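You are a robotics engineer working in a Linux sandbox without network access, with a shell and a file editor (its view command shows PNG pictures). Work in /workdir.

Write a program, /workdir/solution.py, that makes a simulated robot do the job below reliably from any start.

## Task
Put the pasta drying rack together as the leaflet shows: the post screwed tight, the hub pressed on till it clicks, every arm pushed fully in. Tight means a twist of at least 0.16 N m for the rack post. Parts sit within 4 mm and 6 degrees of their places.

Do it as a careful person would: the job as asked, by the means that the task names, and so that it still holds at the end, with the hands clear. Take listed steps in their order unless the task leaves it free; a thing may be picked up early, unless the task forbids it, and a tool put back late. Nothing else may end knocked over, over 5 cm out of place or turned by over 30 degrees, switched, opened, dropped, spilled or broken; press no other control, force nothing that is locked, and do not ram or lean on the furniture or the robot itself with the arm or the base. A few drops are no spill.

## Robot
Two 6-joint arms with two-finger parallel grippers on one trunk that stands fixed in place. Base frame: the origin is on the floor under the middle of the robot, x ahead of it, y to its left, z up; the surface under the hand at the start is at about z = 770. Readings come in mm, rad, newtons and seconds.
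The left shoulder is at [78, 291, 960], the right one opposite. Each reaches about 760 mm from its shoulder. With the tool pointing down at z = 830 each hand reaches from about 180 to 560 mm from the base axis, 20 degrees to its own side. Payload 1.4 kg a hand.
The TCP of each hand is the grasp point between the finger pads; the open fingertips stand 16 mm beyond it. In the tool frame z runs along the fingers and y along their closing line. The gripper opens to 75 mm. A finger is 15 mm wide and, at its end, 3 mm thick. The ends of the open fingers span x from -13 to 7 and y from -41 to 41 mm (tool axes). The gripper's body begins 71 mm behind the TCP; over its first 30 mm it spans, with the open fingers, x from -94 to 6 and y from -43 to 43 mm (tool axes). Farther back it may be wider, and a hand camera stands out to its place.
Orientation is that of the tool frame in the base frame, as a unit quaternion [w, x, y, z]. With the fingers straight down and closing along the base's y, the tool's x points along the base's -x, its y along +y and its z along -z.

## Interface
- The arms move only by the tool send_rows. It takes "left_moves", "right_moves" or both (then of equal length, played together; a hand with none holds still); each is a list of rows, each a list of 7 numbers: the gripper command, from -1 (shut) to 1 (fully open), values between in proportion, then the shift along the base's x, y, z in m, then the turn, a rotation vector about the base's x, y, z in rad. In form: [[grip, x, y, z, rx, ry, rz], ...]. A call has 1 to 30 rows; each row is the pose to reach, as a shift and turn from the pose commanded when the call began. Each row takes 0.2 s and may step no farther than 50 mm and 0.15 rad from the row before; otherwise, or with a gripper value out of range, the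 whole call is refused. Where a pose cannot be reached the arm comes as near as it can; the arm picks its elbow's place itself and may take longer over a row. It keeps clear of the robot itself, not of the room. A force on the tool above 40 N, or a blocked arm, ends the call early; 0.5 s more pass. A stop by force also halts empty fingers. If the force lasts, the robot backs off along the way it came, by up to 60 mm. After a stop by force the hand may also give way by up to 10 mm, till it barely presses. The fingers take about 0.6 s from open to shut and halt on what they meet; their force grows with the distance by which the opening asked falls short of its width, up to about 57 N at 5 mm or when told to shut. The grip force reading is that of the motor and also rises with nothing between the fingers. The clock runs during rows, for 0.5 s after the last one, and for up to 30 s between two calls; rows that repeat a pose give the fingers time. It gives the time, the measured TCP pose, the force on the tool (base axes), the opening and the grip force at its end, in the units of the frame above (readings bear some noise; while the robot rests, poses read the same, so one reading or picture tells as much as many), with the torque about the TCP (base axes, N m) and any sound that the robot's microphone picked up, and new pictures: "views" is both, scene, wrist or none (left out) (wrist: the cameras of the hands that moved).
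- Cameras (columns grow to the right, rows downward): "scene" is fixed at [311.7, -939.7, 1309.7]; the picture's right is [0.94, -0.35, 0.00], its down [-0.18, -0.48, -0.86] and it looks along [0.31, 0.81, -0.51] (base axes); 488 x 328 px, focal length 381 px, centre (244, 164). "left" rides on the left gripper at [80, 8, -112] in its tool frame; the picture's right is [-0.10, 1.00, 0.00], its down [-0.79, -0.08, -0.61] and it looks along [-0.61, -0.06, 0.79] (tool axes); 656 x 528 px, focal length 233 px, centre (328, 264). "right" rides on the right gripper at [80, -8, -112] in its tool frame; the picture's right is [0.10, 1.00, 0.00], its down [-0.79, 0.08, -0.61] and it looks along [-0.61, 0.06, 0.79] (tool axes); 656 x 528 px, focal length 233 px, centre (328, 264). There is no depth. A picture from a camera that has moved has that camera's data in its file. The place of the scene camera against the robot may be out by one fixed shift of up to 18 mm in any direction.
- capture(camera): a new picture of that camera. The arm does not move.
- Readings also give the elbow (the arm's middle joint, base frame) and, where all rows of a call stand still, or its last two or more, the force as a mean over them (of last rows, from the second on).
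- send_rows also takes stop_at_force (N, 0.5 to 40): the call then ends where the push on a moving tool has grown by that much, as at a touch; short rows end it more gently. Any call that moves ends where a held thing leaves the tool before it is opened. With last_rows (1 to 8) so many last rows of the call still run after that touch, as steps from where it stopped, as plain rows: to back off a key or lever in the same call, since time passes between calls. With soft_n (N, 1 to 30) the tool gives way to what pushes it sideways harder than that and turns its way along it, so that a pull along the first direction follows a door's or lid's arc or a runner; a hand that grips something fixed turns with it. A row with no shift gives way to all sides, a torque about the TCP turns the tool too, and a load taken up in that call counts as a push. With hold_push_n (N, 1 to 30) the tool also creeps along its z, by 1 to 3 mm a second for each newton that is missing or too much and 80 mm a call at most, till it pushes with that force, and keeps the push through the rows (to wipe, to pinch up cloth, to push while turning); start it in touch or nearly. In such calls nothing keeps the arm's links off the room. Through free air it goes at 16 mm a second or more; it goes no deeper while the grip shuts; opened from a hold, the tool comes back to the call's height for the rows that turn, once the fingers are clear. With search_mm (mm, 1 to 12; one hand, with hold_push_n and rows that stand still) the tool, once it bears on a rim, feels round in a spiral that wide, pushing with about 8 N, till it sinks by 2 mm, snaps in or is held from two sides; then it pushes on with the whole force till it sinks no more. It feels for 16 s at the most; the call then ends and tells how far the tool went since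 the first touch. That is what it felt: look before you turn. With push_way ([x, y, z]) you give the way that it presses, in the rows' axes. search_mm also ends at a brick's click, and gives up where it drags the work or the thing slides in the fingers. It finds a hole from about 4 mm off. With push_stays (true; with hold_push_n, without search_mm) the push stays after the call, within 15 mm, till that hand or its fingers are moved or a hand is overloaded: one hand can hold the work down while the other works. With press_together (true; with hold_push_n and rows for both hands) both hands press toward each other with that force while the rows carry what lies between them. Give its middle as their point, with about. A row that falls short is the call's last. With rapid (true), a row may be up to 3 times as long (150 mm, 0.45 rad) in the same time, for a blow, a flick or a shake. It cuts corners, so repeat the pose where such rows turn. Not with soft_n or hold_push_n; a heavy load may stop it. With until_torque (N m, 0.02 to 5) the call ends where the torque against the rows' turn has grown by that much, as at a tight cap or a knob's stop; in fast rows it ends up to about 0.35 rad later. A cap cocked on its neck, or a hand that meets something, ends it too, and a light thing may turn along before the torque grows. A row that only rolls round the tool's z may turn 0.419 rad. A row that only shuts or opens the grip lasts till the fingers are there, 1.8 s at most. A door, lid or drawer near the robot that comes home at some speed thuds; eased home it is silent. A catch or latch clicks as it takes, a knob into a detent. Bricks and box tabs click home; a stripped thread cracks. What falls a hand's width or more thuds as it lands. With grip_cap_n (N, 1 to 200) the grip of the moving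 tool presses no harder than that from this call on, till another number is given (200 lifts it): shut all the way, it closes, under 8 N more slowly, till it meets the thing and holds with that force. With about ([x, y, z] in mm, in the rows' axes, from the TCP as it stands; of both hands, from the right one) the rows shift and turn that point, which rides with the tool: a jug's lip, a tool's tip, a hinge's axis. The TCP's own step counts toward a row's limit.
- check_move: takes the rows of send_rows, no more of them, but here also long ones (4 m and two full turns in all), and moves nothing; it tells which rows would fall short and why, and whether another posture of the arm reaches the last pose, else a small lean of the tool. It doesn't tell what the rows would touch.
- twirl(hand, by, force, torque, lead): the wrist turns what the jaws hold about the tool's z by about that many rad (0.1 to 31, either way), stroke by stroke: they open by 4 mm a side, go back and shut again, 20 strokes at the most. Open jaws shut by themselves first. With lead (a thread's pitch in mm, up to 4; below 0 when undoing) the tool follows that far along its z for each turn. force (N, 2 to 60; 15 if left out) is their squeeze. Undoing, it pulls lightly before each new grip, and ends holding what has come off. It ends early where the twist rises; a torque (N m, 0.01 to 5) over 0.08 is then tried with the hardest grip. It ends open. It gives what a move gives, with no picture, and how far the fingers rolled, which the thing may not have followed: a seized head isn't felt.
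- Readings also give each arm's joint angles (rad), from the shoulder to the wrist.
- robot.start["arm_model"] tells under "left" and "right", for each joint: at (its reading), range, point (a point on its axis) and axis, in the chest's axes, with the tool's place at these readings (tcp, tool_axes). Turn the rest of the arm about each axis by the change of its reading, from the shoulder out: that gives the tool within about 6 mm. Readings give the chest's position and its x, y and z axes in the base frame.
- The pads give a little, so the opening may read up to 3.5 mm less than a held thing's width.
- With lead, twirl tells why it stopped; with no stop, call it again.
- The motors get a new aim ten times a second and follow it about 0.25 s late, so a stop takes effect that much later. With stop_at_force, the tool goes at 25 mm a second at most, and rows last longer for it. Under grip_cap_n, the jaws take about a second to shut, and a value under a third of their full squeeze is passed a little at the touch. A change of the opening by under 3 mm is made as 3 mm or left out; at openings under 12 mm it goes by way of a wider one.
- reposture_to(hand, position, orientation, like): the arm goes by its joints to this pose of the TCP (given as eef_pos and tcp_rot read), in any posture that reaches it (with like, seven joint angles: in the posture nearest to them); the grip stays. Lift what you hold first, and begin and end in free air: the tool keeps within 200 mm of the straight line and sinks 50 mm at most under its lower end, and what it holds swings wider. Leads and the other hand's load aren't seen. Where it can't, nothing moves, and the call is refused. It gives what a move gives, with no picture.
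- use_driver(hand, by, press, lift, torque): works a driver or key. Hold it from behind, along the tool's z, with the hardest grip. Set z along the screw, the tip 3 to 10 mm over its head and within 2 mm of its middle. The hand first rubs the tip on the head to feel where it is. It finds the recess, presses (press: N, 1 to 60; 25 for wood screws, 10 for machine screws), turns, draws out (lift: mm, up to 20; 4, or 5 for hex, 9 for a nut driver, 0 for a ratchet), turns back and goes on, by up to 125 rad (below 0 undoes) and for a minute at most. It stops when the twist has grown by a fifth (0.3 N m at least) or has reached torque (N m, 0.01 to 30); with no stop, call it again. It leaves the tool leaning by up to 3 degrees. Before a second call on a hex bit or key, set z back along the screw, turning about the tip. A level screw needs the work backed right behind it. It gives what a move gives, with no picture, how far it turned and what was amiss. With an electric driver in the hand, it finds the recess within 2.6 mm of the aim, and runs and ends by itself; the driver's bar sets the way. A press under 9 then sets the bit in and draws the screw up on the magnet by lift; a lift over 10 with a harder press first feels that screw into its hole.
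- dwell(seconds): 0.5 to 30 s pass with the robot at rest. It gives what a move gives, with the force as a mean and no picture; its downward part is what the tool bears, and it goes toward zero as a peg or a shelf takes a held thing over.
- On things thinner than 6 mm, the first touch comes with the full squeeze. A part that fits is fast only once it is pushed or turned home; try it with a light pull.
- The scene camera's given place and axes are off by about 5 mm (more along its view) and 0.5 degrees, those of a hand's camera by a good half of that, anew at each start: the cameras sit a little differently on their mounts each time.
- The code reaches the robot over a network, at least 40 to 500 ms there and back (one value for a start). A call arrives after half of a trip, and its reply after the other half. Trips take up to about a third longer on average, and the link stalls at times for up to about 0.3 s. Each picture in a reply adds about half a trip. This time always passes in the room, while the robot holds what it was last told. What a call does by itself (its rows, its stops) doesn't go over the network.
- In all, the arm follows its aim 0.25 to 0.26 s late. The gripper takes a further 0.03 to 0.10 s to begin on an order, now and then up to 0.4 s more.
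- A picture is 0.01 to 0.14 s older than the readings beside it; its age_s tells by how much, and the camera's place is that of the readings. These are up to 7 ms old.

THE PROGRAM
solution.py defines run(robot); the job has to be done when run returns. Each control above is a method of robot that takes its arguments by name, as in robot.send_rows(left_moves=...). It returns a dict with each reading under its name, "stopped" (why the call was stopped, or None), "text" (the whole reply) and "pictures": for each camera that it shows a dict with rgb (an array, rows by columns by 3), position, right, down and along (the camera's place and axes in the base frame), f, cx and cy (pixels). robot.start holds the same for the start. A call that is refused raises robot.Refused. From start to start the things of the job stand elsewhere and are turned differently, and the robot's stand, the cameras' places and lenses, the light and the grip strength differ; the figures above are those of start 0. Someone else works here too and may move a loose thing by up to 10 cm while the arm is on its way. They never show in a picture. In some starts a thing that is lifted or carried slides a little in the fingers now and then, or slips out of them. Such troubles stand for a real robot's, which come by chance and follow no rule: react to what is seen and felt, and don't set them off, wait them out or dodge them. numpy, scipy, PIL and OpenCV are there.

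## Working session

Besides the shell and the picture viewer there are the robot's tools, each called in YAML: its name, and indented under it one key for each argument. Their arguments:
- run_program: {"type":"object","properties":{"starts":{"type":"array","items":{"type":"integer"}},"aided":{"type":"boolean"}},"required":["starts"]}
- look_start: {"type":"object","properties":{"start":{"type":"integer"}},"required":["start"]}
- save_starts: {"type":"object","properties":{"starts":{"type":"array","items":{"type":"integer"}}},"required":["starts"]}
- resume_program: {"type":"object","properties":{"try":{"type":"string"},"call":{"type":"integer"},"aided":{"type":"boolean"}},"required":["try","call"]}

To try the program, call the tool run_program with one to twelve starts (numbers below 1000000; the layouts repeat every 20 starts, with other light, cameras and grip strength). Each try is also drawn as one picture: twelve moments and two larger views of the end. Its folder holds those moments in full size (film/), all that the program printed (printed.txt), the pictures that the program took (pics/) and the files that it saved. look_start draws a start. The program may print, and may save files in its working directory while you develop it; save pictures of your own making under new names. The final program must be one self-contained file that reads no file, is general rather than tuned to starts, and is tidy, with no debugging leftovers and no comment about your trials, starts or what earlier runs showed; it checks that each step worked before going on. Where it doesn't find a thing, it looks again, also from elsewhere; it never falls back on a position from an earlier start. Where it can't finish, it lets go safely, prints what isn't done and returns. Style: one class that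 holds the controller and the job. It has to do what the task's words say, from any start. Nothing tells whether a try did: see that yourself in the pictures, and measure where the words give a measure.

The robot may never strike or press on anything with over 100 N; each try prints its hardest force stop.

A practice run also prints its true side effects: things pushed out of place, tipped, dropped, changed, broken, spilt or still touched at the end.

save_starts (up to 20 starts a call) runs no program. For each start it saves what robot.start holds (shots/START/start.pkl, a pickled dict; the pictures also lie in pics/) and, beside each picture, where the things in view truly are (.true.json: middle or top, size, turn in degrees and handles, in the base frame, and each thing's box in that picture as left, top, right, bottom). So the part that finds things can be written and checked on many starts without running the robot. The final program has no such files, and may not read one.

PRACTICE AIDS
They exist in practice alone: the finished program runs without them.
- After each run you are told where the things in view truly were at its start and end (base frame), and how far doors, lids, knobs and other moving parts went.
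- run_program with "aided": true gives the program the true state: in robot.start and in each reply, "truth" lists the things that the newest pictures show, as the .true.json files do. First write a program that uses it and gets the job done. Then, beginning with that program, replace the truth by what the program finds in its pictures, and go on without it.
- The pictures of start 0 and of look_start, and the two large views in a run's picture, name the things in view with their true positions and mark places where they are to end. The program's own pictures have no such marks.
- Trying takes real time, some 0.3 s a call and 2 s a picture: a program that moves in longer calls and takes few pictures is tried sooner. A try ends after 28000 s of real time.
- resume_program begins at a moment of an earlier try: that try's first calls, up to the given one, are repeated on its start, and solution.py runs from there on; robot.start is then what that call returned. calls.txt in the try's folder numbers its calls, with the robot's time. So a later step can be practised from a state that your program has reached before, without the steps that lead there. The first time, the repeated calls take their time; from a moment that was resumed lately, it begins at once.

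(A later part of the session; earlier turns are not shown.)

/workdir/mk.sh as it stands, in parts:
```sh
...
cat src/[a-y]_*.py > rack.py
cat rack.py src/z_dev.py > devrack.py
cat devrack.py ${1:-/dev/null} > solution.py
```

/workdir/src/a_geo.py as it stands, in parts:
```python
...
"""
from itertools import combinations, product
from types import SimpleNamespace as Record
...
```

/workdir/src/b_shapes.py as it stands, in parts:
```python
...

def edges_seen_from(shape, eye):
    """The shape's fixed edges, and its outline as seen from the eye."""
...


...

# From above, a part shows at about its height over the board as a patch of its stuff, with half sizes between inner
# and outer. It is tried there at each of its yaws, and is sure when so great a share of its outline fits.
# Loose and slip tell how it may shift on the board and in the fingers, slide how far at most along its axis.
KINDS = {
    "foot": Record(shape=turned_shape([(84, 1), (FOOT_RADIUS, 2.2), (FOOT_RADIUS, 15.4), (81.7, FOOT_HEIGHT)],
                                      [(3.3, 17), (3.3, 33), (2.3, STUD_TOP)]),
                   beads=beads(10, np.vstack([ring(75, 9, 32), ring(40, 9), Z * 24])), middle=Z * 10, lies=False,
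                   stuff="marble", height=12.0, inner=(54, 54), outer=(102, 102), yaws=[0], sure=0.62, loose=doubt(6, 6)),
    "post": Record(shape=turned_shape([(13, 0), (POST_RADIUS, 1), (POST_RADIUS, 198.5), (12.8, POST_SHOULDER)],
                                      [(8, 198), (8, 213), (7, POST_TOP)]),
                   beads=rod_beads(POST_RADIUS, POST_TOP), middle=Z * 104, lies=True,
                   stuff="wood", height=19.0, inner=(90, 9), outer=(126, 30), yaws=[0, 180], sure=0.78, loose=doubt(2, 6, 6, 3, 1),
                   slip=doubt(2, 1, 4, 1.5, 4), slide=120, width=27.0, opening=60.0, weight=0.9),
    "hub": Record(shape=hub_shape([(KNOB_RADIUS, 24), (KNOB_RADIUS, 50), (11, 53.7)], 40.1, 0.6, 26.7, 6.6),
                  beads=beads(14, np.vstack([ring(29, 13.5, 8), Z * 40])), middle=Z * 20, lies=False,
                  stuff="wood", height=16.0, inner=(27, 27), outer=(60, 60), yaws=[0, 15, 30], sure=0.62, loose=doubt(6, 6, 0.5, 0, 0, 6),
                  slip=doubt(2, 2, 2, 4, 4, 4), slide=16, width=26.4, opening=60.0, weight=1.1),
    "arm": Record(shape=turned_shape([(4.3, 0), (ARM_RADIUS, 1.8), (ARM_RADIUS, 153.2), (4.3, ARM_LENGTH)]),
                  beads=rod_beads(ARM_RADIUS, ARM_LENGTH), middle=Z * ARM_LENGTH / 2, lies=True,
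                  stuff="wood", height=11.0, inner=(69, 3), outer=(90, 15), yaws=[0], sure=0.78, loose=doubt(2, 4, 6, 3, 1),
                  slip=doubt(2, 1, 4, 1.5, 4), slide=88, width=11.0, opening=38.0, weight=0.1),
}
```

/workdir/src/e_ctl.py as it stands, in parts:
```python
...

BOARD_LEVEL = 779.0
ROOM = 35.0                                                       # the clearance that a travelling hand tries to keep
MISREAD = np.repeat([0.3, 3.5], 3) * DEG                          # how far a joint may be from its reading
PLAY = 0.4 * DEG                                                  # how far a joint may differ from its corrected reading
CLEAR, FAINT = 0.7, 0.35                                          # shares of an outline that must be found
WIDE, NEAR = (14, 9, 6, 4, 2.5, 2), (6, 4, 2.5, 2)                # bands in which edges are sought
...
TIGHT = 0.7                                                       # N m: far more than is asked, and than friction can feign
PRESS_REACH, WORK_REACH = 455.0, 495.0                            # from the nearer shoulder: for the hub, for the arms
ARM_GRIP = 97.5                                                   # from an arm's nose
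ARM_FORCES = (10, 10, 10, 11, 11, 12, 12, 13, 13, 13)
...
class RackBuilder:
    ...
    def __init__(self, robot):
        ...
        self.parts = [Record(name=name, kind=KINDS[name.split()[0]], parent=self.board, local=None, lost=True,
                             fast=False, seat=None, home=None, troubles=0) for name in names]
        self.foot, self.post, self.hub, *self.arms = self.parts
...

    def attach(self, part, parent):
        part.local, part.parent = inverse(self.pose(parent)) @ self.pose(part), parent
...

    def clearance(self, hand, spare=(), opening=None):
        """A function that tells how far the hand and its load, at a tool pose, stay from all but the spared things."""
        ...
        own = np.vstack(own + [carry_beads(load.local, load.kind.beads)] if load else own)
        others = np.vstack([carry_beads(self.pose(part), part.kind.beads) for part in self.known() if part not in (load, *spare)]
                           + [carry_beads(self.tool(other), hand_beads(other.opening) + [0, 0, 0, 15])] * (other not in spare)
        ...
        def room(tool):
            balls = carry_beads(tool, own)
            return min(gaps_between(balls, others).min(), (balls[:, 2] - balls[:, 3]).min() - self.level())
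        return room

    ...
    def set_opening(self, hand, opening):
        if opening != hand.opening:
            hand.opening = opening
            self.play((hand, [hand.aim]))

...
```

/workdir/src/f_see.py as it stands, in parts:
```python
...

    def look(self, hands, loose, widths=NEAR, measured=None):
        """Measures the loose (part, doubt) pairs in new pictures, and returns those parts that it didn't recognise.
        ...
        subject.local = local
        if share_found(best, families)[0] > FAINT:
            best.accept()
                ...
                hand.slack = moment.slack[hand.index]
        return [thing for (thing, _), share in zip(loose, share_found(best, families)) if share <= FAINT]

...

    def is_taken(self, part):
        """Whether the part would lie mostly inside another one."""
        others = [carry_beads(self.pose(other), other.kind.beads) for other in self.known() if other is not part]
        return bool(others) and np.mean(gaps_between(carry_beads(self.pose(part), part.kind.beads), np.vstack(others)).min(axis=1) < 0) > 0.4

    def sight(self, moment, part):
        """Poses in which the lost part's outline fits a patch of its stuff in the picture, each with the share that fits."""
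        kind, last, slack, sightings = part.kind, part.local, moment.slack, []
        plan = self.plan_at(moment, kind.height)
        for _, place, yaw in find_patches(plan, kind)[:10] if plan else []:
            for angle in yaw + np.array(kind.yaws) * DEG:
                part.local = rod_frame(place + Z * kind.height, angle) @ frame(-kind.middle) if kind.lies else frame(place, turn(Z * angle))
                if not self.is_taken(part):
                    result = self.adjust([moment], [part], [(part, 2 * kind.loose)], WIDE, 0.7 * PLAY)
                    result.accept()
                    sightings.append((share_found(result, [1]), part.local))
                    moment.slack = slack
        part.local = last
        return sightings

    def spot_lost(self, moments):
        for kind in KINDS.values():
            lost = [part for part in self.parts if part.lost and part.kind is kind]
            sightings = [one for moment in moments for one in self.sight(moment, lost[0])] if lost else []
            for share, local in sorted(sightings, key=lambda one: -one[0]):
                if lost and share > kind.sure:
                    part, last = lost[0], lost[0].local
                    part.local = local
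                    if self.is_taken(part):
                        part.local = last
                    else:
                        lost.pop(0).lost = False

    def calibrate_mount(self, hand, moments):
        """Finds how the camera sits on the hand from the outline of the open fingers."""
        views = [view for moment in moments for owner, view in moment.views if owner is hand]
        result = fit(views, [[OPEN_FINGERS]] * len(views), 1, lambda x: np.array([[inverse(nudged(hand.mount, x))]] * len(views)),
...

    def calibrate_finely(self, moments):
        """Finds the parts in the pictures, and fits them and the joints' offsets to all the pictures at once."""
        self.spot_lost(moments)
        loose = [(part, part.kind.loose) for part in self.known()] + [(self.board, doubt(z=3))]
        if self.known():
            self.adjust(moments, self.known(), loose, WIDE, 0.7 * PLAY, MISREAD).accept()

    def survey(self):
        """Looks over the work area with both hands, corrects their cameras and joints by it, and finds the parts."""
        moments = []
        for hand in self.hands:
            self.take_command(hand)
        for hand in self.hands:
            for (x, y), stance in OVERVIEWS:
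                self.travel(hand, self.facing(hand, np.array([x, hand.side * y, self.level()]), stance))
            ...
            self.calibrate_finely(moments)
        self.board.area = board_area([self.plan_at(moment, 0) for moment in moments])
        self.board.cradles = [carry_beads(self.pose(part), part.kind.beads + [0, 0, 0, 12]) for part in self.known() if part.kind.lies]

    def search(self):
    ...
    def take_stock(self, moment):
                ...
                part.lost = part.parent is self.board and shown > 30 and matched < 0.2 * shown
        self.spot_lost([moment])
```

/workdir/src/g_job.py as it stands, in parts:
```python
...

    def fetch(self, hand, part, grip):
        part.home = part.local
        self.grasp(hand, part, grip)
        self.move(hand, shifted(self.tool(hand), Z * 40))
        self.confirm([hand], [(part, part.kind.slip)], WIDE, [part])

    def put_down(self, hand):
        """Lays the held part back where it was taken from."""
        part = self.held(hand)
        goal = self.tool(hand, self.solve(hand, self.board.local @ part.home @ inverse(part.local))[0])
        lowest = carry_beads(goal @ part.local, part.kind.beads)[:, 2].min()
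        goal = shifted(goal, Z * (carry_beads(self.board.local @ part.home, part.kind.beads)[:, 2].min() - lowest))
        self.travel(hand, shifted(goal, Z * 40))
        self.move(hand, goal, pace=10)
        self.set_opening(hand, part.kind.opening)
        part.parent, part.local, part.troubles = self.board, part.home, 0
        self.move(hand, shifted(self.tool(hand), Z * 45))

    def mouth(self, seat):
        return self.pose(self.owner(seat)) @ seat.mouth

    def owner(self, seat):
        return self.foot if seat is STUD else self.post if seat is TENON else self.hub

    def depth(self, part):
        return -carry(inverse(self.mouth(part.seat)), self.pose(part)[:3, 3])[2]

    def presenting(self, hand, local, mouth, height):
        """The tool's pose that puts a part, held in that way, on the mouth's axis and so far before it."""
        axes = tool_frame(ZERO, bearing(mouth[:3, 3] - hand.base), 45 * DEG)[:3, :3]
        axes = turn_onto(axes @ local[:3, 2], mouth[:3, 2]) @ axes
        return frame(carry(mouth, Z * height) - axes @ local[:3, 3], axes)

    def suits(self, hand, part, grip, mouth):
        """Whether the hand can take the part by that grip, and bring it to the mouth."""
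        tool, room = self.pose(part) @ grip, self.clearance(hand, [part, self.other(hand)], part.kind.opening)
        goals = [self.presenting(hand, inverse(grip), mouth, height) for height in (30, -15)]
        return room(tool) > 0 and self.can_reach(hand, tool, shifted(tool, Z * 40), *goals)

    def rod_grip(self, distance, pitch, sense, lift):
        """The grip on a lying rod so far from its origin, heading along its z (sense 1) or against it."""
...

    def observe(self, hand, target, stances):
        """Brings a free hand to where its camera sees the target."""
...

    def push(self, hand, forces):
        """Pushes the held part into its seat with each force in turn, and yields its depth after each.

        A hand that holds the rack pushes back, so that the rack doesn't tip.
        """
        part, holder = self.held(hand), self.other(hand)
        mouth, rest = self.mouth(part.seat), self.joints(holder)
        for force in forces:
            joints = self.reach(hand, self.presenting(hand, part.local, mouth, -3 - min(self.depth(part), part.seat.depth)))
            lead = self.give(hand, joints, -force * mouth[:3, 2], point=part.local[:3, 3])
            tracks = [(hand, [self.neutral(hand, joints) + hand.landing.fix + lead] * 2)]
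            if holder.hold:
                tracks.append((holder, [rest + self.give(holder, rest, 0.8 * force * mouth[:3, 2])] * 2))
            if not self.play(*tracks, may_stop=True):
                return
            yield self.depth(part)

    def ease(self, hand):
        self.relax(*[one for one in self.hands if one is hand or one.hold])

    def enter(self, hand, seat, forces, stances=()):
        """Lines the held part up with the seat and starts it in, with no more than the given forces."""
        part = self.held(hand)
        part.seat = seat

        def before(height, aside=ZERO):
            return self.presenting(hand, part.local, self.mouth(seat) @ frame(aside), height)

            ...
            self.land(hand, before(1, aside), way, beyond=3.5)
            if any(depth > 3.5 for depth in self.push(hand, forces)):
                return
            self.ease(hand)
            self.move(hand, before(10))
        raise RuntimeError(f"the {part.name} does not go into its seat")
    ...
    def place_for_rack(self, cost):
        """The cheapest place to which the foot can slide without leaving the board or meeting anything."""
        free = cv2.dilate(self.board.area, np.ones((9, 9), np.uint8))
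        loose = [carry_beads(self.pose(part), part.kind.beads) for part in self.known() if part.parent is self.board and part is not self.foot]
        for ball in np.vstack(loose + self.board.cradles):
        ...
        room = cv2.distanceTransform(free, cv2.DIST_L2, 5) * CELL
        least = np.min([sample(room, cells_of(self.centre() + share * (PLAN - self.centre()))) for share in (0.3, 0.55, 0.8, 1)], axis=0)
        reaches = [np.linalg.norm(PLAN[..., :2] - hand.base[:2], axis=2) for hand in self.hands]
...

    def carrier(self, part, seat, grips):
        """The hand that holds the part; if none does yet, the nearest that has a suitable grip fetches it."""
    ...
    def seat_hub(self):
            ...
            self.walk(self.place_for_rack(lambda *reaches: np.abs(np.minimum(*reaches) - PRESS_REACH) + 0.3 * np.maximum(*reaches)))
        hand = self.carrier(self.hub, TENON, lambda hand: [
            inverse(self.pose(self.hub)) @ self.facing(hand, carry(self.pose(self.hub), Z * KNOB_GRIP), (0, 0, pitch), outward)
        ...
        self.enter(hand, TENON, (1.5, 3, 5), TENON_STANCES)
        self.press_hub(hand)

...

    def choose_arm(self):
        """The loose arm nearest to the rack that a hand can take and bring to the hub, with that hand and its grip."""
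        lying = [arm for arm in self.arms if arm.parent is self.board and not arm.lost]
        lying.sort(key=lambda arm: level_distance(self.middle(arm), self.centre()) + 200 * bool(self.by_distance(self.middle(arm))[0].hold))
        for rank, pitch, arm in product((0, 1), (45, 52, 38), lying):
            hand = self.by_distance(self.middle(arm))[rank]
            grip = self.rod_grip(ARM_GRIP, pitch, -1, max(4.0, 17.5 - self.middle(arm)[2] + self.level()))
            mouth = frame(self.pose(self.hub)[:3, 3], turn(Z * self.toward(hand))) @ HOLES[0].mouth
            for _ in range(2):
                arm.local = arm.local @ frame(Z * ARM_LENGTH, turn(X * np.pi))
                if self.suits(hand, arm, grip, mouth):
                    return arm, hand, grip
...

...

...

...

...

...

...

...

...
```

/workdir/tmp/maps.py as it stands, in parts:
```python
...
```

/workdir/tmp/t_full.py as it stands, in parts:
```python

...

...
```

```bash
cd /workdir && cat tmp/slips.py; grep -l "thud" runs/0[23]*/printed.txt runs/03*/log.txt; for r in 033_start22 034_start32 ; do echo == $r; f=runs/$r/log.txt; [ -f $f ] || f=runs/$r/printed.txt; grep -B9 -A7 -m1 thud $f | cut -c1-220; done; sed -n '20,32p' runs/033_start22/calls.txt | cut -c1-160
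```

```text
import re,sys,glob
for f in sorted(g for a in sys.argv[1:] for g in glob.glob(f'runs/{a}*/printed.txt')+glob.glob(f'runs/{a}*/log.txt')):
    out=[]
    for l in open(f):
        m=re.match(r'\s+\[(\d+)\] look (\w+) x(\d+)\s+(post|hub|arm \d):([\d.]+) e(\d+)/(\d+) \[([^\]]+)\](?: AT \[([^\]]+)\])?',l)
        if m:
            d=[float(x) for x in m[8].split()]
            z=float(m[9].split()[2]) if m[9] else None
            if z is not None and z<-15: continue
            if max(abs(x) for x in d[:3])>(3 if z is not None else 9) or max(abs(x) for x in d[3:])>3.5: out.append(f'{m[1]} {m[2]} {m[4]} {d}')
        if 'thud' in l or 'left the' in l: out.append(l.strip()[:60])
    if out: print(f[5:17],' | '.join(out[:5]))
runs/033_start1/printed.txt
runs/033_start22/printed.txt
== 033_start22
f:640,-141,790 p:550,-328,801 h:512,31,800 a:521,-392,794 a:521,154,793 a:521,109,793 a:521,244,793 a:521,199,793 a:521,-437,794 a:524,-486,786 a:524,-533,785
== stand_post call 16 t 33.6 rack [639.52 -140.94 780.06]
  [19] look r x1  post:0.94 e20/21 [-0.2 0.9 -1.1 -0.4 0.2 0] slack [0.1] 
  [20] land r [-2.5 -0.3 -6.7]
  [21] land r [1.6 0.4 4.1]
  [22] land r [2.5 -0.5 4.9]
  [23] look r x1  post:0.94 e11/11 [0.1 0.1 0.5 0 0 0] slack [0.1] 
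  [24] land r [-0.6 0.5 0.4]
  [27] look r x1  post:0.87 e11/11 [-0.2 0.6 -0.3 0.1 -0.2 0] slack [0.0] 
  [28] t=73.8 send_rows None ['heard: thud']
  [30] look lr x48  post:0.84 e1/8 [-10.5 0 -27.5 0.1 6.8 0] AT [1 -0.9 42.1] tilt [0.2 -0.3] foot:0.83 e108/117 [-2 -0.5 0 0 0 0] slack [0.1, 0.2] 
  [31] land r [2.3 1.2 26.2]
  [32] land r [2.3 1.7 35.8]
  [33] look lr x47  post:0.84 e1/8 [-3.1 0.1 1 0.3 6.1 0] AT [0 0.7 40] tilt [0.4 -0.6] foot:0.82 e108/117 [0 0.4 0 0 0 0] slack [0.1, 0.3] 
  [34] land r [1.1 -0.4 42.9]
  [38] push 1:-41.1 2:-40.7 3:-40.0 4:-39.0
  [41] land r [1.6 -0.6 35]
== 034_start32
20 53.6 s send_rows
21 56.8 s send_rows
22 59.9 s send_rows
23 60.7 s send_rows
24 63.9 s send_rows
25 65.1 s send_rows
26 67.1 s send_rows
27 67.9 s send_rows
28 73.8 s send_rows
29 78.7 s send_rows
30 79.7 s send_rows
31 84.1 s send_rows
32 87.1 s send_rows
```

```bash
cd /workdir && cp -r src tmp/src_034 && cat tmp/sub.py && cat mock.py && cat > tmp/e.py <<'E'
import sys; sys.path.insert(0,'/workdir/tmp')
from sub import *
# ---- kinds
between('b_shapes.py', '# From above, a part shows', 'KINDS = {', '''# From above, a part shows at about its height over the board as a patch of its stuff, with half sizes between inner
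# and outer. It is tried there at each of its yaws, and is sure when so great a share of its outline fits.
# Loose, fallen and slip tell how it may shift on the board, in a fall and in the fingers; slide how far along its axis.
# It is started into its seat with the entry forces, and the fingers seem to go deeper by its spring, in mm per N.
''')
s=open('/workdir/src/b_shapes.py').read()
i=s.index('KINDS = {')
s=s[:i]+'''KINDS = {
    "foot": Record(shape=turned_shape([(84, 1), (FOOT_RADIUS, 2.2), (FOOT_RADIUS, 15.4), (81.7, FOOT_HEIGHT)],
                                      [(3.3, 17), (3.3, 33), (2.3, STUD_TOP)]),
                   beads=beads(10, np.vstack([ring(75, 9, 32), ring(40, 9), Z * 24])), middle=Z * 10, lies=False,
                   stuff="marble", height=12.0, inner=(54, 54), outer=(102, 102), yaws=[0], sure=0.62,
                   loose=doubt(6, 6), fallen=doubt()),
    "post": Record(shape=turned_shape([(13, 0), (POST_RADIUS, 1), (POST_RADIUS, 198.5), (12.8, POST_SHOULDER)],
                                      [(8, 198), (8, 213), (7, POST_TOP)]),
                   beads=rod_beads(POST_RADIUS, POST_TOP), middle=Z * 104, lies=True, period=2 * np.pi,
                   stuff="wood", height=19.0, inner=(90, 9), outer=(126, 30), yaws=[0, 180], sure=0.78,
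                   loose=doubt(2, 6, 6, 3, 1), fallen=doubt(6, 0, 0, 0, 3), slip=doubt(2, 1, 4, 1.5, 4), slide=120,
                   width=27.0, opening=60.0, weight=0.9, entry=(3, 5, 7, 9, 11, 13), spring=0.7),
    "hub": Record(shape=hub_shape([(KNOB_RADIUS, 24), (KNOB_RADIUS, 50), (11, 53.7)], 40.1, 0.6, 26.7, 6.6),
                  beads=beads(14, np.vstack([ring(29, 13.5, 8), Z * 40])), middle=Z * 20, lies=False, period=np.pi / 4,
                  stuff="wood", height=16.0, inner=(27, 27), outer=(60, 60), yaws=[0, 15, 30], sure=0.62,
                  loose=doubt(6, 6, 0.5, 0, 0, 6), fallen=doubt(0, 0, 6, 6, 6), slip=doubt(2, 2, 2, 4, 4, 4), slide=16,
                  width=26.4, opening=60.0, weight=1.1, entry=(1.5, 3, 5, 8, 10), spring=0.3),
    "arm": Record(shape=turned_shape([(4.3, 0), (ARM_RADIUS, 1.8), (ARM_RADIUS, 153.2), (4.3, ARM_LENGTH)]),
                  beads=rod_beads(ARM_RADIUS, ARM_LENGTH), middle=Z * ARM_LENGTH / 2, lies=True, period=np.pi,
                  stuff="wood", height=11.0, inner=(69, 3), outer=(90, 15), yaws=[0], sure=0.78,
                  loose=doubt(2, 4, 6, 3, 1), fallen=doubt(6, 0, 0, 0, 3), slip=doubt(2, 1, 4, 1.5, 4), slide=88,
                  width=11.0, opening=38.0, weight=0.1, entry=(3, 6, 8.5, 10, 12), spring=0.22),
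}


def lying(kind, place, yaw, height):
    """The pose of a part that lies over the place; a rod's axis is so high above it."""
    return rod_frame(place + Z * height, yaw) @ frame(-kind.middle) if kind.lies else frame(place, turn(Z * yaw))


'''
open('/workdir/src/b_shapes.py','w').write(s)
# ---- controller
sub('e_ctl.py','BOARD_LEVEL = 779.0\n','BOARD_LEVEL, BOARD_THICKNESS = 779.0, 9.5\n')
sub('e_ctl.py','fast=False, seat=None, home=None, troubles=0)','fast=False, seat=None, troubles=0, misses=0, pushes=0)')
sub('e_ctl.py','''    def attach(self''','''    def floor(self, place):
        """The height of the board there, or of the table beside it."""
        return self.level() - BOARD_THICKNESS * (not sample(self.board.area, cells_of(place[None, None])).item())

    def balls(self, part):
        return carry_beads(self.pose(part), part.kind.beads)

    def attach(self''')
sub('e_ctl.py','def clearance(self, hand, spare=(), opening=None):','def clearance(self, hand, spare=(), opening=None, floor=None):')
sub('e_ctl.py','[carry_beads(self.pose(part), part.kind.beads) for part in self.known() if part not in (load, *spare)]','[self.balls(part) for part in self.known() if part not in (load, *spare)]')
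sub('e_ctl.py','.min() - self.level())\n        return room','.min() - (floor or self.level()))\n        return room')
sub('e_ctl.py','''        if opening != hand.opening:
            hand.opening = opening
''','''        if min(opening, 75.0) != hand.opening:
            hand.opening = min(opening, 75.0)
''')
# ---- seeing
between('f_see.py','    def is_taken(self','    def calibrate_mount','''    def is_taken(self, part):
        """Whether the part would lie mostly inside another one."""
        others = [self.balls(other) for other in self.known() if other is not part]
        return bool(others) and np.mean(gaps_between(self.balls(part), np.vstack(others)).min(axis=1) < -2) > 0.4

    def sight(self, moment, part, amount):
        """Poses in which the lost part's outline fits a patch of its stuff in the picture, each with the share that fits."""
        kind, last, slack, sightings = part.kind, part.local, moment.slack, []
        plan = self.plan_at(moment, kind.height)
        for _, place, yaw in find_patches(plan, kind)[:10] if plan else []:
            if part is self.foot and last is not None:
                yaw = bearing(last[:3, 0])
            for angle, widths in product(yaw + np.array(kind.yaws) * DEG, (WIDE, NEAR)):
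                part.local = lying(kind, place, angle, kind.height)
                if not self.is_taken(part):
                    result = self.adjust([moment], [part], [(part, amount)], widths, 0.7 * PLAY)
                    result.accept()
                    sightings.append((share_found(result, [1]), part.local))
                    moment.slack = slack
        part.local = last
        return sightings

    def spot_lost(self, moments, fallen=False):
        for kind in KINDS.values():
            lost, amount = [part for part in self.parts if part.lost and part.kind is kind], 2 * kind.loose + fallen * kind.fallen
            sightings = [one for moment in moments for one in self.sight(moment, lost[0], amount)] if lost else []
            for share, local in sorted(sightings, key=lambda one: -one[0]):
                if lost and share > kind.sure:
                    part, last = lost[0], lost[0].local
                    part.local = local
                    if self.is_taken(part):
                        part.local = last
                    else:
                        lost.pop(0).lost = False

''')
between('f_see.py','    def calibrate_finely','    def survey','''    def calibrate_finely(self, moments):
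        """Finds the parts in the pictures, and fits them and the joints' offsets to all the pictures at once."""
        for part in self.parts:
            part.lost, part.local = True, None
        self.spot_lost(moments)
        parts = self.known()
        if parts:
            loose = [(part, part.kind.loose) for part in parts] + [(self.board, doubt(z=3))]
            result = self.adjust(moments, parts, loose, WIDE, 0.7 * PLAY, MISREAD)
            result.accept()
            for part, share in zip(parts, share_found(result, np.eye(len(parts)))):
                part.lost = share < 0.5

''')
sub('f_see.py','[carry_beads(self.pose(part), part.kind.beads + [0, 0, 0, 12]) for part','[self.balls(part) + [0, 0, 0, 12] for part')
sub('f_see.py','        self.spot_lost([moment])\n','        self.spot_lost([moment], fallen=True)\n')
E
python3 tmp/e.py && ./mk.sh tmp/t_full.py && sed -i 's/def sight(m,p):/def sight(m,p,a):/; s/r=orig(m,p)/r=orig(m,p,a)/' sv.py && time OMP_NUM_THREADS=1 python3 sv.py 034
```

```text
def sub(path, old, new, count=1):
    path='/workdir/src/'+path
    s=open(path).read()
    assert s.count(old)>=1, (path, old)
    assert count!=1 or s.count(old)==1, (path, old, s.count(old))
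    open(path,'w').write(s.replace(old,new))
def between(path, start, end, new):
    path='/workdir/src/'+path
    s=open(path).read()
    i=s.index(start); j=s.index(end,i+1) if end else len(s)
    open(path,'w').write(s[:i]+new+s[j:])
"""kinematic stand-in for the robot, for checking logic offline"""
import pickle,copy
from devrack import *
class Mock:
    class Refused(Exception): pass
    def __init__(s):
        s.start=pickle.load(open('/workdir/runs/025_start0/survey.pkl','rb'))[0]
        st=s.start; chest=frame(st["chest position"],axes_from(*st["chest axes"]))
        s.ch={n:make_chain(st['arm_model'][n],chest) for n in('left','right')}
        s.q={n:np.array(st[n+'_joint angles'])[JOINTS] for n in s.ch}; s.gap={n:75. for n in s.ch}; s.t=0; s.pics=0; s.calls=0
        s.cmd={n:forward(s.ch[n],s.q[n]) for n in s.ch}; s.width=lambda n:0; s.extra='t: 0'
    def reply(s):
        o=dict(s.start); o['stopped']=None; o['text']=s.extra; s.t+=0.75; o['t']=round(s.t,1); s.calls+=1
        for n in s.ch:
            P=forward(s.ch[n],s.q[n]); o[n+'_joint angles']=np.insert(s.q[n],2,0); o[n+'_eef_pos']=P[:3,3]; o[n+'_tcp_rot']=np.roll(Rotation.from_matrix(P[:3,:3]).as_quat(),1); o[n+'_finger_gap']=s.gap[n]
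        return o
    def reposture_to(s,hand,position,orientation,like):
        s.cmd[hand]=pose_from(position,orientation); return s.reply()
    def send_rows(s,left_moves=None,right_moves=None,views=None):
        for n,rows in (('left',left_moves),('right',right_moves)):
            if rows is None: continue
            assert 1<=len(rows)<=30; last=np.zeros(6)
            for r in rows:
                assert -1<=r[0]<=1
                st=np.array(r[1:])*[1000,1000,1000,1,1,1]
                assert length(st[:3]-last[:3])<=50 and length(turn_of(turn(st[3:])@turn(last[3:]).T))<=0.15,(st,last); last=st
                P=nudged(s.cmd[n],st); s.q[n],miss=solve(s.ch[n],P,s.q[n],s.ch[n].low-.03,s.ch[n].high+.03); assert miss<1,miss
            s.cmd[n]=P; g=(r[0]+1)*37.5
            if g!=s.__dict__.get('g'+n): s.t+=0.6
            s.__dict__['g'+n]=g; s.gap[n]=max(g,s.width(n)); s.pics+=views=='wrist'
        s.t+=0.2*len(left_moves or right_moves); return s.reply()
def nominal(s):
    for a,y in zip(s.arms,(-526,-481,-436,-391,109,154,199,244)): a.local=rod_frame([442.5,y,13.7],0)
    s.post.local=rod_frame([445.2,-327,21.5],0); s.foot.local=frame([638,-140,0]); s.hub.local=frame([510,32,0])
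    for p in s.parts: p.lost=False
class Dry(Dev):
    strokes=0
    def save(s,n): pass
    def survey(s):
        for h in s.hands: s.take_command(h)
        nominal(s); s.board.area=((PLAN[...,0]>410)&(PLAN[...,0]<730)&(PLAN[...,1]>-560)&(PLAN[...,1]<280)).astype(np.uint8)
        s.board.cradles=[carry_beads(s.pose(p),p.kind.beads+[0,0,0,12]) for p in s.known() if p.kind.lies]
    def look(s,hands,loose,*a):
        s.shoot(*hands)
        for p,_ in loose:
            if p.seat and p.parent in s.parts and p is not s.post: p.local=shifted(p.local,p.local[:3,2]*(s.depth(p)-p.seat.depth))
        return []
    def close_on(s,h,w): s.robot.__dict__['w'+h.name]=w; s.robot.width=lambda n:s.robot.__dict__.get('w'+n,0); super().close_on(h,w)
    def twist(s,h): s.strokes+=1; return -1.2 if s.strokes>11 else 0
    def give(s,h,j,*a,**k): return np.zeros(6)
    def push(s,h,f):
        for d in super().push(h,f):
            if d>12 and s.held(h) is s.hub: s.heard='snap'
            yield d
    def travel(s,h,g):
        t=s.robot.t; s.low=1e9; s.room=s.clearance(h); super().travel(h,g); s.room=None
        if s.low<20: print('    travel',h.name,g[:3,3].round(),'least room',round(s.low),'s',round(s.robot.t-t,1))
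    room=None
    def follow(s,h,path,**w):
        if s.room: s.low=min(s.room(s.tool(h,q)) for q in path)
        super().follow(h,path,**w)
if __name__=='__main__':
    DEAD_BAND[:]=0; import devrack; devrack.MOST_SETBACKS=2
    r=Mock(); s=Dry(r); t=time.time(); s.run(); print('sim',r.t,'pics',r.pics,'calls',r.calls,'cpu',time.time()-t)
034_start29 n=10 n=9 lvl 779.8 err 1 1 1 1 1 1 1 2 2 -1 -1 | f 0.90/0.24 p 0.88/0.52 h 0.85/0.33 a 0.92/0.69 sl 0.2 cpu 26
034_start30 n=11 n=11 lvl 780.2 err 2 1 1 1 1 1 2 1 2 4 9 | f 0.89/0.00 p 0.92/0.52 h 0.84/0.10 a 0.92/0.72 sl 0.3 cpu 24
034_start31 n=11 n=11 lvl 780.2 err 2 0 2 3 1 2 2 2 3 3 8 | f 0.85/0.00 p 0.92/0.63 h 0.85/0.32 a 0.91/0.75 sl 0.3 cpu 27
034_start32 n=11 n=11 lvl 780.1 err 2 0 2 1 2 2 2 2 1 5 5 | f 0.89/0.21 p 0.89/0.55 h 0.78/0.22 a 0.91/0.71 sl 0.3 cpu 24
034_start33 n=11 n=11 lvl 780.2 err 2 2 1 2 1 1 1 2 7 4 3 | f 0.86/0.00 p 0.86/0.47 h 0.85/0.16 a 0.91/0.68 sl 0.2 cpu 24
034_start34 n=11 n=11 lvl 779.6 err 2 1 2 1 1 2 2 1 2 5 10 | f 0.85/0.25 p 0.91/0.54 h 0.86/0.32 a 0.92/0.61 sl 0.3 cpu 26
034_start35 n=10 n=11 lvl 780.4 err 2 1 2 3 1 3 2 3 3 4 1 | f 0.87/0.74 p 0.90/0.47 h 0.82/0.00 a 0.91/0.82 sl 0.3 cpu 23
034_start36 n=11 n=11 lvl 779.8 err 3 2 3 2 2 2 3 2 3 5 11 | f 0.90/0.79 p 0.93/0.64 h 0.86/0.28 a 0.92/0.69 sl 0.4 cpu 26
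034_start37 n=11 n=11 lvl 780.3 err 2 1 2 1 2 1 2 1 2 1 3 | f 0.91/0.20 p 0.92/0.51 h 0.85/0.21 a 0.92/0.66 sl 0.5 cpu 23
034_start38 n=11 n=11 lvl 780.3 err 2 1 2 1 1 1 1 1 2 4 1 | f 0.87/0.25 p 0.89/0.45 h 0.87/0.13 a 0.92/0.70 sl 0.2 cpu 20
034_start39 n=11 n=11 lvl 780.8 err 2 2 2 2 3 2 2 3 3 2 1 | f 0.91/0.16 p 0.90/0.82 h 0.84/0.28 a 0.92/0.60 sl 0.4 cpu 23
034_start40 n=11 n=11 lvl 779.9 err 1 2 1 1 1 1 1 2 2 3 1 | f 0.86/0.21 p 0.89/0.46 h 0.81/0.31 a 0.92/0.75 sl 0.4 cpu 22
real	2m28.878s
user	4m46.384s
sys	0m1.394s
```

```bash
cd /workdir && cat > tmp/sv3.py <<'E'
import sys,glob
sys.path.insert(0,'/workdir')
from devrack import *
from svd import overlay, put_truth
from lk import tile
s=Dev.restore(None,glob.glob(f'runs/{sys.argv[1]}*/survey.snap')[0]); s.save=lambda n:0; ms=s.moments
RackBuilder.calibrate_roughly(s,ms)
for _ in range(2):
    s.calibrate_finely(ms)
    r,parts=s.fits[-1]
    print([(p.name,s.middle(p).round(),round(float(x),2)) for p,x in zip(parts,share_found(r,np.eye(len(parts))))])
for a in s.arms: a.lost=True
ims=[]
for k,m in enumerate(ms):
    plan=s.plan_at(m,11.)
    if not plan: continue
    print(k,[(round(float(a),2),b[:2]) for a,b,c in find_patches(plan,KINDS['arm'])[:10]],[(round(float(a),2),carry(b,Z*77).round()) for a,b in s.sight(m,s.arms[0],2*KINDS['arm'].loose)])
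    ims.append((np.dstack([plan['wood'],plan['board'],plan['marble']])*plan['known'][...,None]*255).astype(np.uint8))
tile(ims)
E
python3 tmp/sv3.py 034_start29
```

```text
[('foot', array([638, -139, 789]), 0.92), ('post', array([549, -326, 801]), 0.87), ('hub', array([510, 33, 799]), 0.84), ('arm 1', array([520, 199, 793]), 0.93), ('arm 2', array([520, 155, 793]), 0.86), ('arm 3', array([520, 244, 793]), 0.85), ('arm 4', array([520, 110, 793]), 0.91), ('arm 5', array([520, -389, 794]), 0.84), ('arm 6', array([520, -434, 793]), 0.87), ('arm 7', array([520, -525, 792]), 0.83)]
[('foot', array([638, -139, 790]), 0.93), ('post', array([549, -326, 801]), 0.87), ('hub', array([511, 32, 799]), 0.84), ('arm 1', array([521, 199, 794]), 0.93), ('arm 2', array([520, 154, 794]), 0.87), ('arm 3', array([521, 244, 793]), 0.85), ('arm 4', array([521, 109, 793]), 0.91), ('arm 5', array([520, -390, 794]), 0.84), ('arm 6', array([521, -435, 793]), 0.87)]
0 [(0.74, array([522, 110])), (0.73, array([522, 245])), (0.73, array([522, 200])), (0.72, array([522, 155])), (0.58, array([465, 179])), (0.58, array([570, 179])), (0.52, array([546, 290])), (0.52, array([483, 293])), (0.51, array([600, 290]))] [(0.86, array([519, 110, 12])), (0.86, array([519, 110, 12])), (0.9, array([520, 245, 12])), (0.9, array([520, 245, 12])), (0.91, array([520, 200, 12])), (0.91, array([520, 200, 12])), (0.9, array([519, 155, 12])), (0.9, array([519, 155, 12])), (0.39, array([463, 183, 12])), (0.43, array([463, 182, 12])), (0.54, array([570, 181, 11])), (0.56, array([570, 180, 11])), (0.29, array([545, 291, 11])), (0.46, array([545, 290, 11])), (0.51, array([491, 299, 11])), (0.2, array([485, 291, 11])), (0.6, array([605, 292, 12])), (0.57, array([600, 293, 11]))]
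1 [(0.74, array([522, 110])), (0.74, array([522, 155])), (0.72, array([525, 200])), (0.61, array([570, 173])), (0.6, array([537, 245])), (0.54, array([462, 167])), (0.51, array([564, 281]))] [(0.9, array([519, 109, 13])), (0.9, array([519, 109, 13])), (0.91, array([519, 154, 13])), (0.91, array([519, 154, 13])), (0.92, array([519, 199, 13])), (0.92, array([519, 199, 13])), (0.58, array([571, 173, 10])), (0.56, array([571, 173, 11])), (0.88, array([524, 244, 12])), (0.8, array([535, 244, 12])), (0.52, array([464, 172, 11])), (0.54, array([464, 163, 11])), (0.64, array([565, 280, 11])), (0.64, array([565, 280, 10]))]
2 [(0.59, array([459, 176])), (0.45, array([459, 218]))] [(0.51, array([463, 173, 8])), (0.5, array([461, 176, 10])), (0.27, array([460, 214, 9])), (0.28, array([457, 211, 11]))]
3 [(0.64, array([525, -523])), (0.58, array([522, -433])), (0.58, array([525, -475])), (0.57, array([570, -451])), (0.52, array([465, -451])), (0.48, array([519, -382])), (0.43, array([603, -331])), (0.4, array([528, -310]))] [(0.84, array([519, -524, 14])), (0.81, array([523, -526, 12])), (0.88, array([519, -435, 13])), (0.87, array([519, -435, 13])), (0.87, array([518, -479, 13])), (0.76, array([520, -472, 11])), (0.56, array([569, -455, 12])), (0.53, array([569, -455, 12])), (0.52, array([464, -457, 11])), (0.55, array([464, -453, 11])), (0.89, array([518, -389, 13])), (0.33, array([519, -385, 11])), (0.25, array([527, -316, 11])), (0.34, array([527, -316, 11]))]
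4 [(0.63, array([516, 110])), (0.57, array([522, 158])), (0.54, array([522, 203])), (0.49, array([510, 251])), (0.46, array([387, 131])), (0.41, array([393, 191])), (0.4, array([465, 218])), (0.4, array([531, 74]))] [(0.8, array([521, 111, 12])), (0.79, array([521, 111, 12])), (0.8, array([523, 158, 12])), (0.8, array([523, 158, 12])), (0.82, array([523, 204, 12])), (0.83, array([523, 204, 12])), (0.59, array([509, 256, 13])), (0.5, array([506, 256, 12])), (0.3, array([393, 125, 11])), (0.32, array([387, 133, 11])), (0.6, array([397, 195, 12])), (0.36, array([395, 197, 12])), (0.42, array([464, 227, 12])), (0.37, array([465, 226, 12]))]
5 [(0.41, array([369, -37]))] [(0.21, array([370, -36, 11])), (0.22, array([370, -36, 11]))]
```

```bash
cd /workdir && cat > tmp/e.py <<'E'
import sys; sys.path.insert(0,'/workdir/tmp')
from sub import *
sub('f_see.py','''        for part in self.parts:
            part.lost, part.local = True, None
        self.spot_lost(moments)
''','''        self.spot_lost(moments)
''')
sub('f_see.py','part.lost = share < 0.5\n','part.lost = share < LIKELY\n')
sub('f_see.py','''for moment in moments])
        self.board.cradles''','''for moment in moments])
        self.search()
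        self.board.cradles''')
sub('e_ctl.py','CLEAR, FAINT = 0.7, 0.35                                          #','CLEAR, LIKELY, FAINT = 0.7, 0.6, 0.35                             #')
sub('f_see.py','''        for _ in range(2):
            self.calibrate_finely''','''        for _ in range(3):
            self.calibrate_finely''')

between('g_job.py','    def fetch(self','    def mouth(self','''    def fetch(self, hand, part, grip):
        part.seat, part.troubles, part.misses = None, 0, part.misses + 1
        self.grasp(hand, part, grip)
        self.move(hand, shifted(self.tool(hand), Z * 40))
        self.confirm([hand], [(part, part.kind.slip)], WIDE, [part])

    def free_room(self, part):
        """How far each cell of the plan is from the board's edge and from all that lies on it but the part."""
        free = cv2.dilate(self.board.area, np.ones((9, 9), np.uint8))
        loose = [self.balls(other) for other in self.known() if other.parent is self.board and other is not part]
        for ball in np.vstack(loose + self.board.cradles):
            cv2.circle(free, cells_of(ball[:3]).round().astype(int).tolist(), int(ball[3] / CELL) + 1, 0, -1)
        return cv2.distanceTransform(free, cv2.DIST_L2, 5) * CELL

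    def resting_places(self, hand, part):
        """Poses in which the part would lie clear of all else, the handiest to take it from first."""
        kind, free, places, options = part.kind, self.free_room(part), PLAN[::6, ::6].reshape(-1, 3), []
        radius, away = kind.beads[0, 3], (places - hand.base).T
        for yaw in np.arange(0, 360, 15) * DEG:
            under = carry(lying(kind, ZERO, yaw, radius), kind.beads[:, :3])
            room = sample(free, cells_of(places[:, None] + under)).min(axis=1) - radius
            cost = np.abs(np.hypot(*away[:2]) - HANDY) + 80 * np.abs(wrap(yaw - bearing(away), kind.period)) + 6 * np.maximum(30 - room, 0)
            options += [(cost[k], places[k], yaw) for k in np.flatnonzero(room > 8)]
        return [lying(kind, place + Z * self.level(), yaw, radius) for _, place, yaw in sorted(options, key=lambda option: option[0])]

    def put_down(self, hand):
        """Lays the held part on the handiest free spot of the board that this grip allows."""
        part, room = self.held(hand), self.clearance(hand)
        for pose in self.resting_places(hand, part):
            goal = pose @ inverse(part.local)
            goal = shifted(goal, Z * max(0.0, self.level() - carry(goal, fingertips(part.kind.opening))[:, 2].min()))
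            if goal[2, 2] < 0.1 and room(shifted(goal, Z * 10)) > 5 and self.can_reach(hand, goal, shifted(goal, Z * 40)):
                self.travel(hand, shifted(goal, Z * 40))
                self.land_within(hand, goal, -Z, (15, 3))
                self.set_opening(hand, part.kind.opening)
                self.attach(part, self.board)
                self.move(hand, shifted(self.tool(hand), Z * 45))
                return
        raise RuntimeError(f"there is no place to lay the {part.name} down")

''')
between('g_job.py','    def suits(self','    def observe(self','''    def can_take(self, hand, part, grip):
        tool = self.pose(part) @ grip
        room = self.clearance(hand, [part, self.other(hand)], part.kind.opening, self.floor(tool[:3, 3]))
        return room(tool) > 0 and self.can_reach(hand, tool, shifted(tool, Z * 40))

    def can_bring(self, hand, part, grip):
        """Whether the hand, with that grip, reaches the part's seat; a hole is turned toward the hand for it."""
        if part in self.arms:
            mouth = frame(self.pose(self.hub)[:3, 3], turn(Z * self.toward(hand))) @ HOLES[0].mouth
        else:
            mouth = self.mouth(STUD if part is self.post else TENON)
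        return self.can_reach(hand, *[self.presenting(hand, inverse(grip), mouth, height) for height in (30, -15)])

    def rod_grip(self, part, distance, pitch, sense, roll=0):
        """A grip so far from a lying rod's origin, heading along its z (sense 1) or against it, with the fingertips just clear."""
        rolled = frame(ZERO, turn(Z * roll * DEG))
        grip = rolled @ inverse(rod_frame(ZERO, 0.0)) @ tool_frame(X * distance, 0.0 if sense > 0 else np.pi, pitch * DEG)
        tool = self.pose(part) @ grip
        lift = (self.floor(tool[:3, 3]) + 1 - carry(tool, fingertips(part.kind.opening))[:, 2].min()) / np.cos(roll * DEG)
        return shifted(grip, -rolled[:3, 0] * np.clip(lift, 4.0 * (part in self.arms), 12.0))

    def knob_grip(self, hand, pitch, outward):
        return inverse(self.pose(self.hub)) @ self.facing(hand, carry(self.pose(self.hub), Z * KNOB_GRIP), (0, 0, pitch), outward)

    def working_grips(self, hand, part):
        """The grips with which the part is put into its seat, the best first. An arm's nose is its end farther from the hand."""
        if part is self.hub:
            return [self.knob_grip(hand, pitch, outward) for pitch in (56, 48, 40, 30) for outward in (0, -20, 20)]
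        if part is self.post:
            return [self.rod_grip(part, distance, pitch, 1) for pitch in (90, 86, 82) for distance in (88, 80, 96)]
        if self.pose(part)[:2, 2] @ (self.middle(part) - hand.base)[:2] > 0:
            part.local = part.local @ frame(Z * ARM_LENGTH, turn(X * np.pi))
        return [self.rod_grip(part, distance, pitch, -1) for distance in (ARM_GRIP, 82, 112) for pitch in (45, 52, 38)]

    def any_grips(self, hand, part):
        if part is self.hub:
            return [self.knob_grip(hand, pitch, outward) for outward in (0, -30, 30, -60, 60) for pitch in (56, 75, 40, 25)]
        return [self.rod_grip(part, part.kind.middle[2] * share, pitch, sense, roll) for roll in (0, -15, 15, -25, 25)
                for pitch in (90, 70, 50, 30) for share in (1, 0.65, 1.35, 0.3, 1.7) for sense in (1, -1)]

    def find_grip(self, parts, working):
        """The first of the loose parts that a hand can take, with that hand and a grip; a new grip each time it is asked for."""
        for rank, part in product((0, 1), parts):
            hand = self.by_distance(self.middle(part) if part in self.arms or not working else self.centre())[rank]
            grips = (grip for grip in (self.working_grips if working else self.any_grips)(hand, part)
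                     if self.can_take(hand, part, grip) and (not working or self.can_bring(hand, part, grip)))
            grips = list(islice(grips, part.misses + 1))
            if grips:
                return hand, part, grips[part.misses % len(grips)]
        return None

    def choose(self, parts):
        """A hand, one of the loose parts and a working grip. If none lies well for that, one is laid down anew."""
        for _ in range(3):
            choice = self.find_grip(parts, True)
            if choice:
                return choice
            choice = self.find_grip(parts, False)
            if not choice:
                break
            for hand in self.hands:
                self.retire(hand)
            self.fetch(*choice)
            self.put_down(choice[0])
            choice[1].misses = 0
        for part in parts:
            part.lost = True
        raise RuntimeError(f"no hand can take the {parts[0].name} as it lies")

''')
sub('a_geo.py','import combinations, product','import combinations, islice, product')
sub('b_shapes.py','''def edges_seen_from''','''def fingertips(gap):
    return box((-9, 7), (-gap / 2 - 2, gap / 2 + 2), [16])


def edges_seen_from''')
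sub('e_ctl.py','''PRESS_REACH, WORK_REACH = 455.0, 495.0                            # from the nearer shoulder: for the hub, for the arms
''','''PRESS_REACH, WORK_REACH = 455.0, 495.0                            # the rack from the nearer shoulder: for the hub, for the arms
HANDY = 450.0                                                     # how far from its shoulder a hand picks things up best
''')
between('g_job.py','    def push(self','    def ease(self','''    def push(self, hand, forces):
        """Pushes the held part into its seat with each force in turn, and yields its depth after each.

        A hand that holds the rack pushes back, so that the rack doesn't tip.
        """
        part, holder = self.held(hand), self.other(hand)
        mouth, rest = self.mouth(part.seat), self.joints(holder)
        for force in forces:
            joints = self.reach(hand, self.presenting(hand, part.local, mouth, -3 - min(self.depth(part), part.seat.depth)))
            lead = self.give(hand, joints, -force * mouth[:3, 2], point=part.local[:3, 3])
            tracks = [(hand, [self.neutral(hand, joints) + hand.landing.fix + lead] * 2)]
            if holder.hold:
                tracks.append((holder, [rest + self.give(holder, rest, 0.8 * force * mouth[:3, 2])] * 2))
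            pushing = self.play(*tracks, may_stop=True)
            self.check_grip(hand)
            yield self.depth(part) - pushing * part.kind.spring * force
            if not pushing:
                return

    def check_grip(self, hand):
        if self.is_empty(hand):
            raise RuntimeError(f"the {self.held(hand).name} has left the fingers")

    def is_empty(self, hand):
        return self.gap(hand) < self.held(hand).kind.width - 4

''')
sub('g_job.py','''    def enter(self, hand, seat, forces, stances=()):
        """Lines the held part up with the seat and starts it in, with no more than the given forces."""''','''    def enter(self, hand, seat, stances=()):
        """Lines the held part up with the seat and starts it in."""''')
sub('g_job.py','self.push(hand, forces)):\n                return','self.push(hand, part.kind.entry)):\n                return')
between('g_job.py','        free = cv2.dilate(self.board.area, np.ones((9, 9), np.uint8))\n        loose = [carry_beads','        least = np.min','        room = self.free_room(self.foot)\n')
between('g_job.py','    def carrier(self','        self.ease(hand)\n        self.confirm(*self.look_at_joint(self.post','''    def carrier(self, part):
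        """The hand that holds the part; if none does yet, one fetches it."""
        if part.parent is self.board:
            hand, _, grip = self.choose([part])
            self.retire(self.other(hand))
            self.fetch(hand, part, grip)
        return part.parent

    def stand_post(self):
        self.need(self.foot, self.post)
        hand = self.carrier(self.post)
        self.enter(hand, STUD, STUD_STANCES)
''')
between('g_job.py','        hand = self.carrier(self.hub','        self.press_hub(hand)','''        hand = self.carrier(self.hub)
        self.enter(hand, TENON, TENON_STANCES)
''')
between('g_job.py','    def choose_arm(self','    def inspect(self','''    def choose_arm(self):
        """The nearer to the rack an arm lies, the sooner it is taken, before fitted arms hang over it."""
        arms = [arm for arm in self.arms if arm.parent is self.board and not arm.lost]
        if not arms:
            raise RuntimeError("an arm has not been found")
        return self.choose(sorted(arms, key=lambda arm: level_distance(self.middle(arm), self.centre())
                                  + 200 * bool(self.by_distance(self.middle(arm))[0].hold)))

    def fit_arm(self):
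        self.need(self.foot)
        arm = next((arm for arm in self.arms if arm.parent in self.hands), None)
        hand, arm, grip = (arm.parent, arm, None) if arm else self.choose_arm()
        hole = self.bring_hole(hand, self.open_holes())
        if arm.parent is self.board:
            self.fetch(hand, arm, grip)
        self.enter(hand, hole)
        self.push_arm(hand)

    def push_arm(self, hand):
        arm, last = self.held(hand), 0.0
        for force, depth in zip(ARM_FORCES, self.push(hand, ARM_FORCES)):
            if force >= 11 and ARM_DEPTH - 3.3 < depth < last + 0.3:
                arm.pushes += 1
                break
            last = depth
        self.release(hand)
        self.confirm(self.hands, [(arm, doubt(2, 1, 2, 1, 1.5)), (self.foot, doubt(3, 3, 0, 0, 0, 2))], WIDE, self.rack())
        arm.fast = self.looks_home(arm)
        if not arm.fast:
            raise RuntimeError(f"the {arm.name} is not fully in")

    def looks_home(self, arm):
        """A picture may be a few mm out, so it is given more leeway for each push that has met the end of the hole."""
        return self.depth(arm) > ARM_DEPTH - 1 - 1.5 * arm.pushes

    def push_arm_again(self):
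        self.need(self.foot)
        arm = next(arm for arm in self.arms if arm.parent is self.hub and not arm.fast)
        hand = min(self.hands, key=lambda hand: (bearing(self.mouth(arm.seat)[:3, 2]) - self.toward(hand) + 15 * DEG) % (2 * np.pi))
        self.bring_hole(hand, [arm.seat])
        self.grasp(hand, arm, self.rod_grip(arm, ARM_GRIP, 45, -1))
        self.push_arm(hand)

''')
sub('g_job.py','arm in unseen or self.depth(arm) > ARM_DEPTH - 3','arm in unseen or self.looks_home(arm)')
between('g_job.py','    def recover(self','    def is_in_seat','''    def recover(self, keep=True):
        """After a setback: takes both hands off the work, and looks for what has been lost."""
        for hand in self.hands:
            part = self.held(hand)
            if part and self.is_empty(hand):
                self.attach(part, self.board)
                part.lost = True
                self.set_opening(hand, part.kind.opening)
                self.withdraw(hand, 55)
            elif part and part.seat and self.is_in_seat(part):
                self.release(hand)
        for hand in sorted(self.hands, key=lambda hand: bool(hand.hold)):
            part = self.held(hand)
            if part:
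                part.troubles += 1
                if part.troubles > 2 or not keep:
                    self.put_down(hand)
            elif not hand.hold:
                self.set_opening(hand, max(hand.opening, self.gap(hand) + 20 * (hand.opening == 0), 38.0))
            self.retire(hand)
        if keep:
            for part in self.parts:
                if part.lost and part.seat:
                    self.look_in_seat(part)
            self.search()

    def look_in_seat(self, part):
        """A part that was lost on the way to its seat may have fallen into it."""
        seat, last = part.seat, part.local
        hand = self.by_distance(self.centre())[0]
        self.observe(hand, self.mouth(seat)[:3, 3], RACK_STANCES)
        self.see_rack([hand])
        self.attach(part, self.owner(seat))
        part.local = seat.mouth @ frame(-Z * 0.7 * seat.depth, turn(Z * bearing(seat.mouth[:3, :3].T @ part.local[:3, 0])))
        part.lost = False
        if self.look([hand], [(part, part.kind.slip)], WIDE, self.rack(), LIKELY) or not self.is_in_seat(part):
            part.parent, part.local, part.lost, part.seat = self.board, last, True, None
        self.park(hand)

''')
sub('f_see.py','def look(self, hands, loose, widths=NEAR, measured=None):','def look(self, hands, loose, widths=NEAR, measured=None, least=FAINT):')
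sub('f_see.py','families)[0] > FAINT:','families)[0] > least:')
sub('f_see.py','if share <= FAINT]','if share <= least]')
sub('z_dev.py','widths=NEAR, measured=None):','widths=NEAR, measured=None, least=FAINT):')
sub('z_dev.py','out = super().look(hands, loose, widths, measured)','out = super().look(hands, loose, widths, measured, least)')
sub('z_dev.py','''            part.seat = part.seat and''','''            part.__dict__.setdefault('misses', 0), part.__dict__.setdefault('pushes', 0)
            part.seat = part.seat and''')
E
python3 tmp/e.py && ./mk.sh tmp/t_full.py && python3 mock.py | grep -v "^  \[" | cut -c1-200 | head -60
```

```text
== survey call 0 t 0.0 rack None
level 779.0 offsets [array([0, 0, 0, 0, 0, 0]), array([0, 0, 0, 0, 0, 0])]
f:638,-140,789 p:549,-327,800 h:510,32,799 a:520,-526,793 a:520,-481,793 a:520,-436,793 a:520,-391,793 a:520,109,793 a:520,154,793 a:520,199,793 a:520,244,793
== stand_post call 2 t 1.5 rack [638 -140 779]
== screw_post call 24 t 50.4 rack [638 -140 779]
== seat_hub call 101 t 247.7 rack [638 -140 779]
== place_rack call 146 t 349.1 rack [489 -148 779]
== fit_arm call 165 t 396.5 rack [489 -52 779]
== fit_arm call 201 t 462.5 rack [489 -52 779]
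== fit_arm call 241 t 535.3 rack [489 -52 779]
== fit_arm call 281 t 608.1 rack [489 -52 779]
== fit_arm call 321 t 680.9 rack [489 -52 779]
== fit_arm call 361 t 755.0 rack [489 -52 779]
== fit_arm call 403 t 832.3 rack [489 -52 779]
== fit_arm call 445 t 909.8 rack [489 -52 779]
== inspect call 487 t 987.3 rack [489 -52 779]
The rack is put together.
sim 1004.4500000000023 pics 139 calls 495 cpu 14.682838678359985
```

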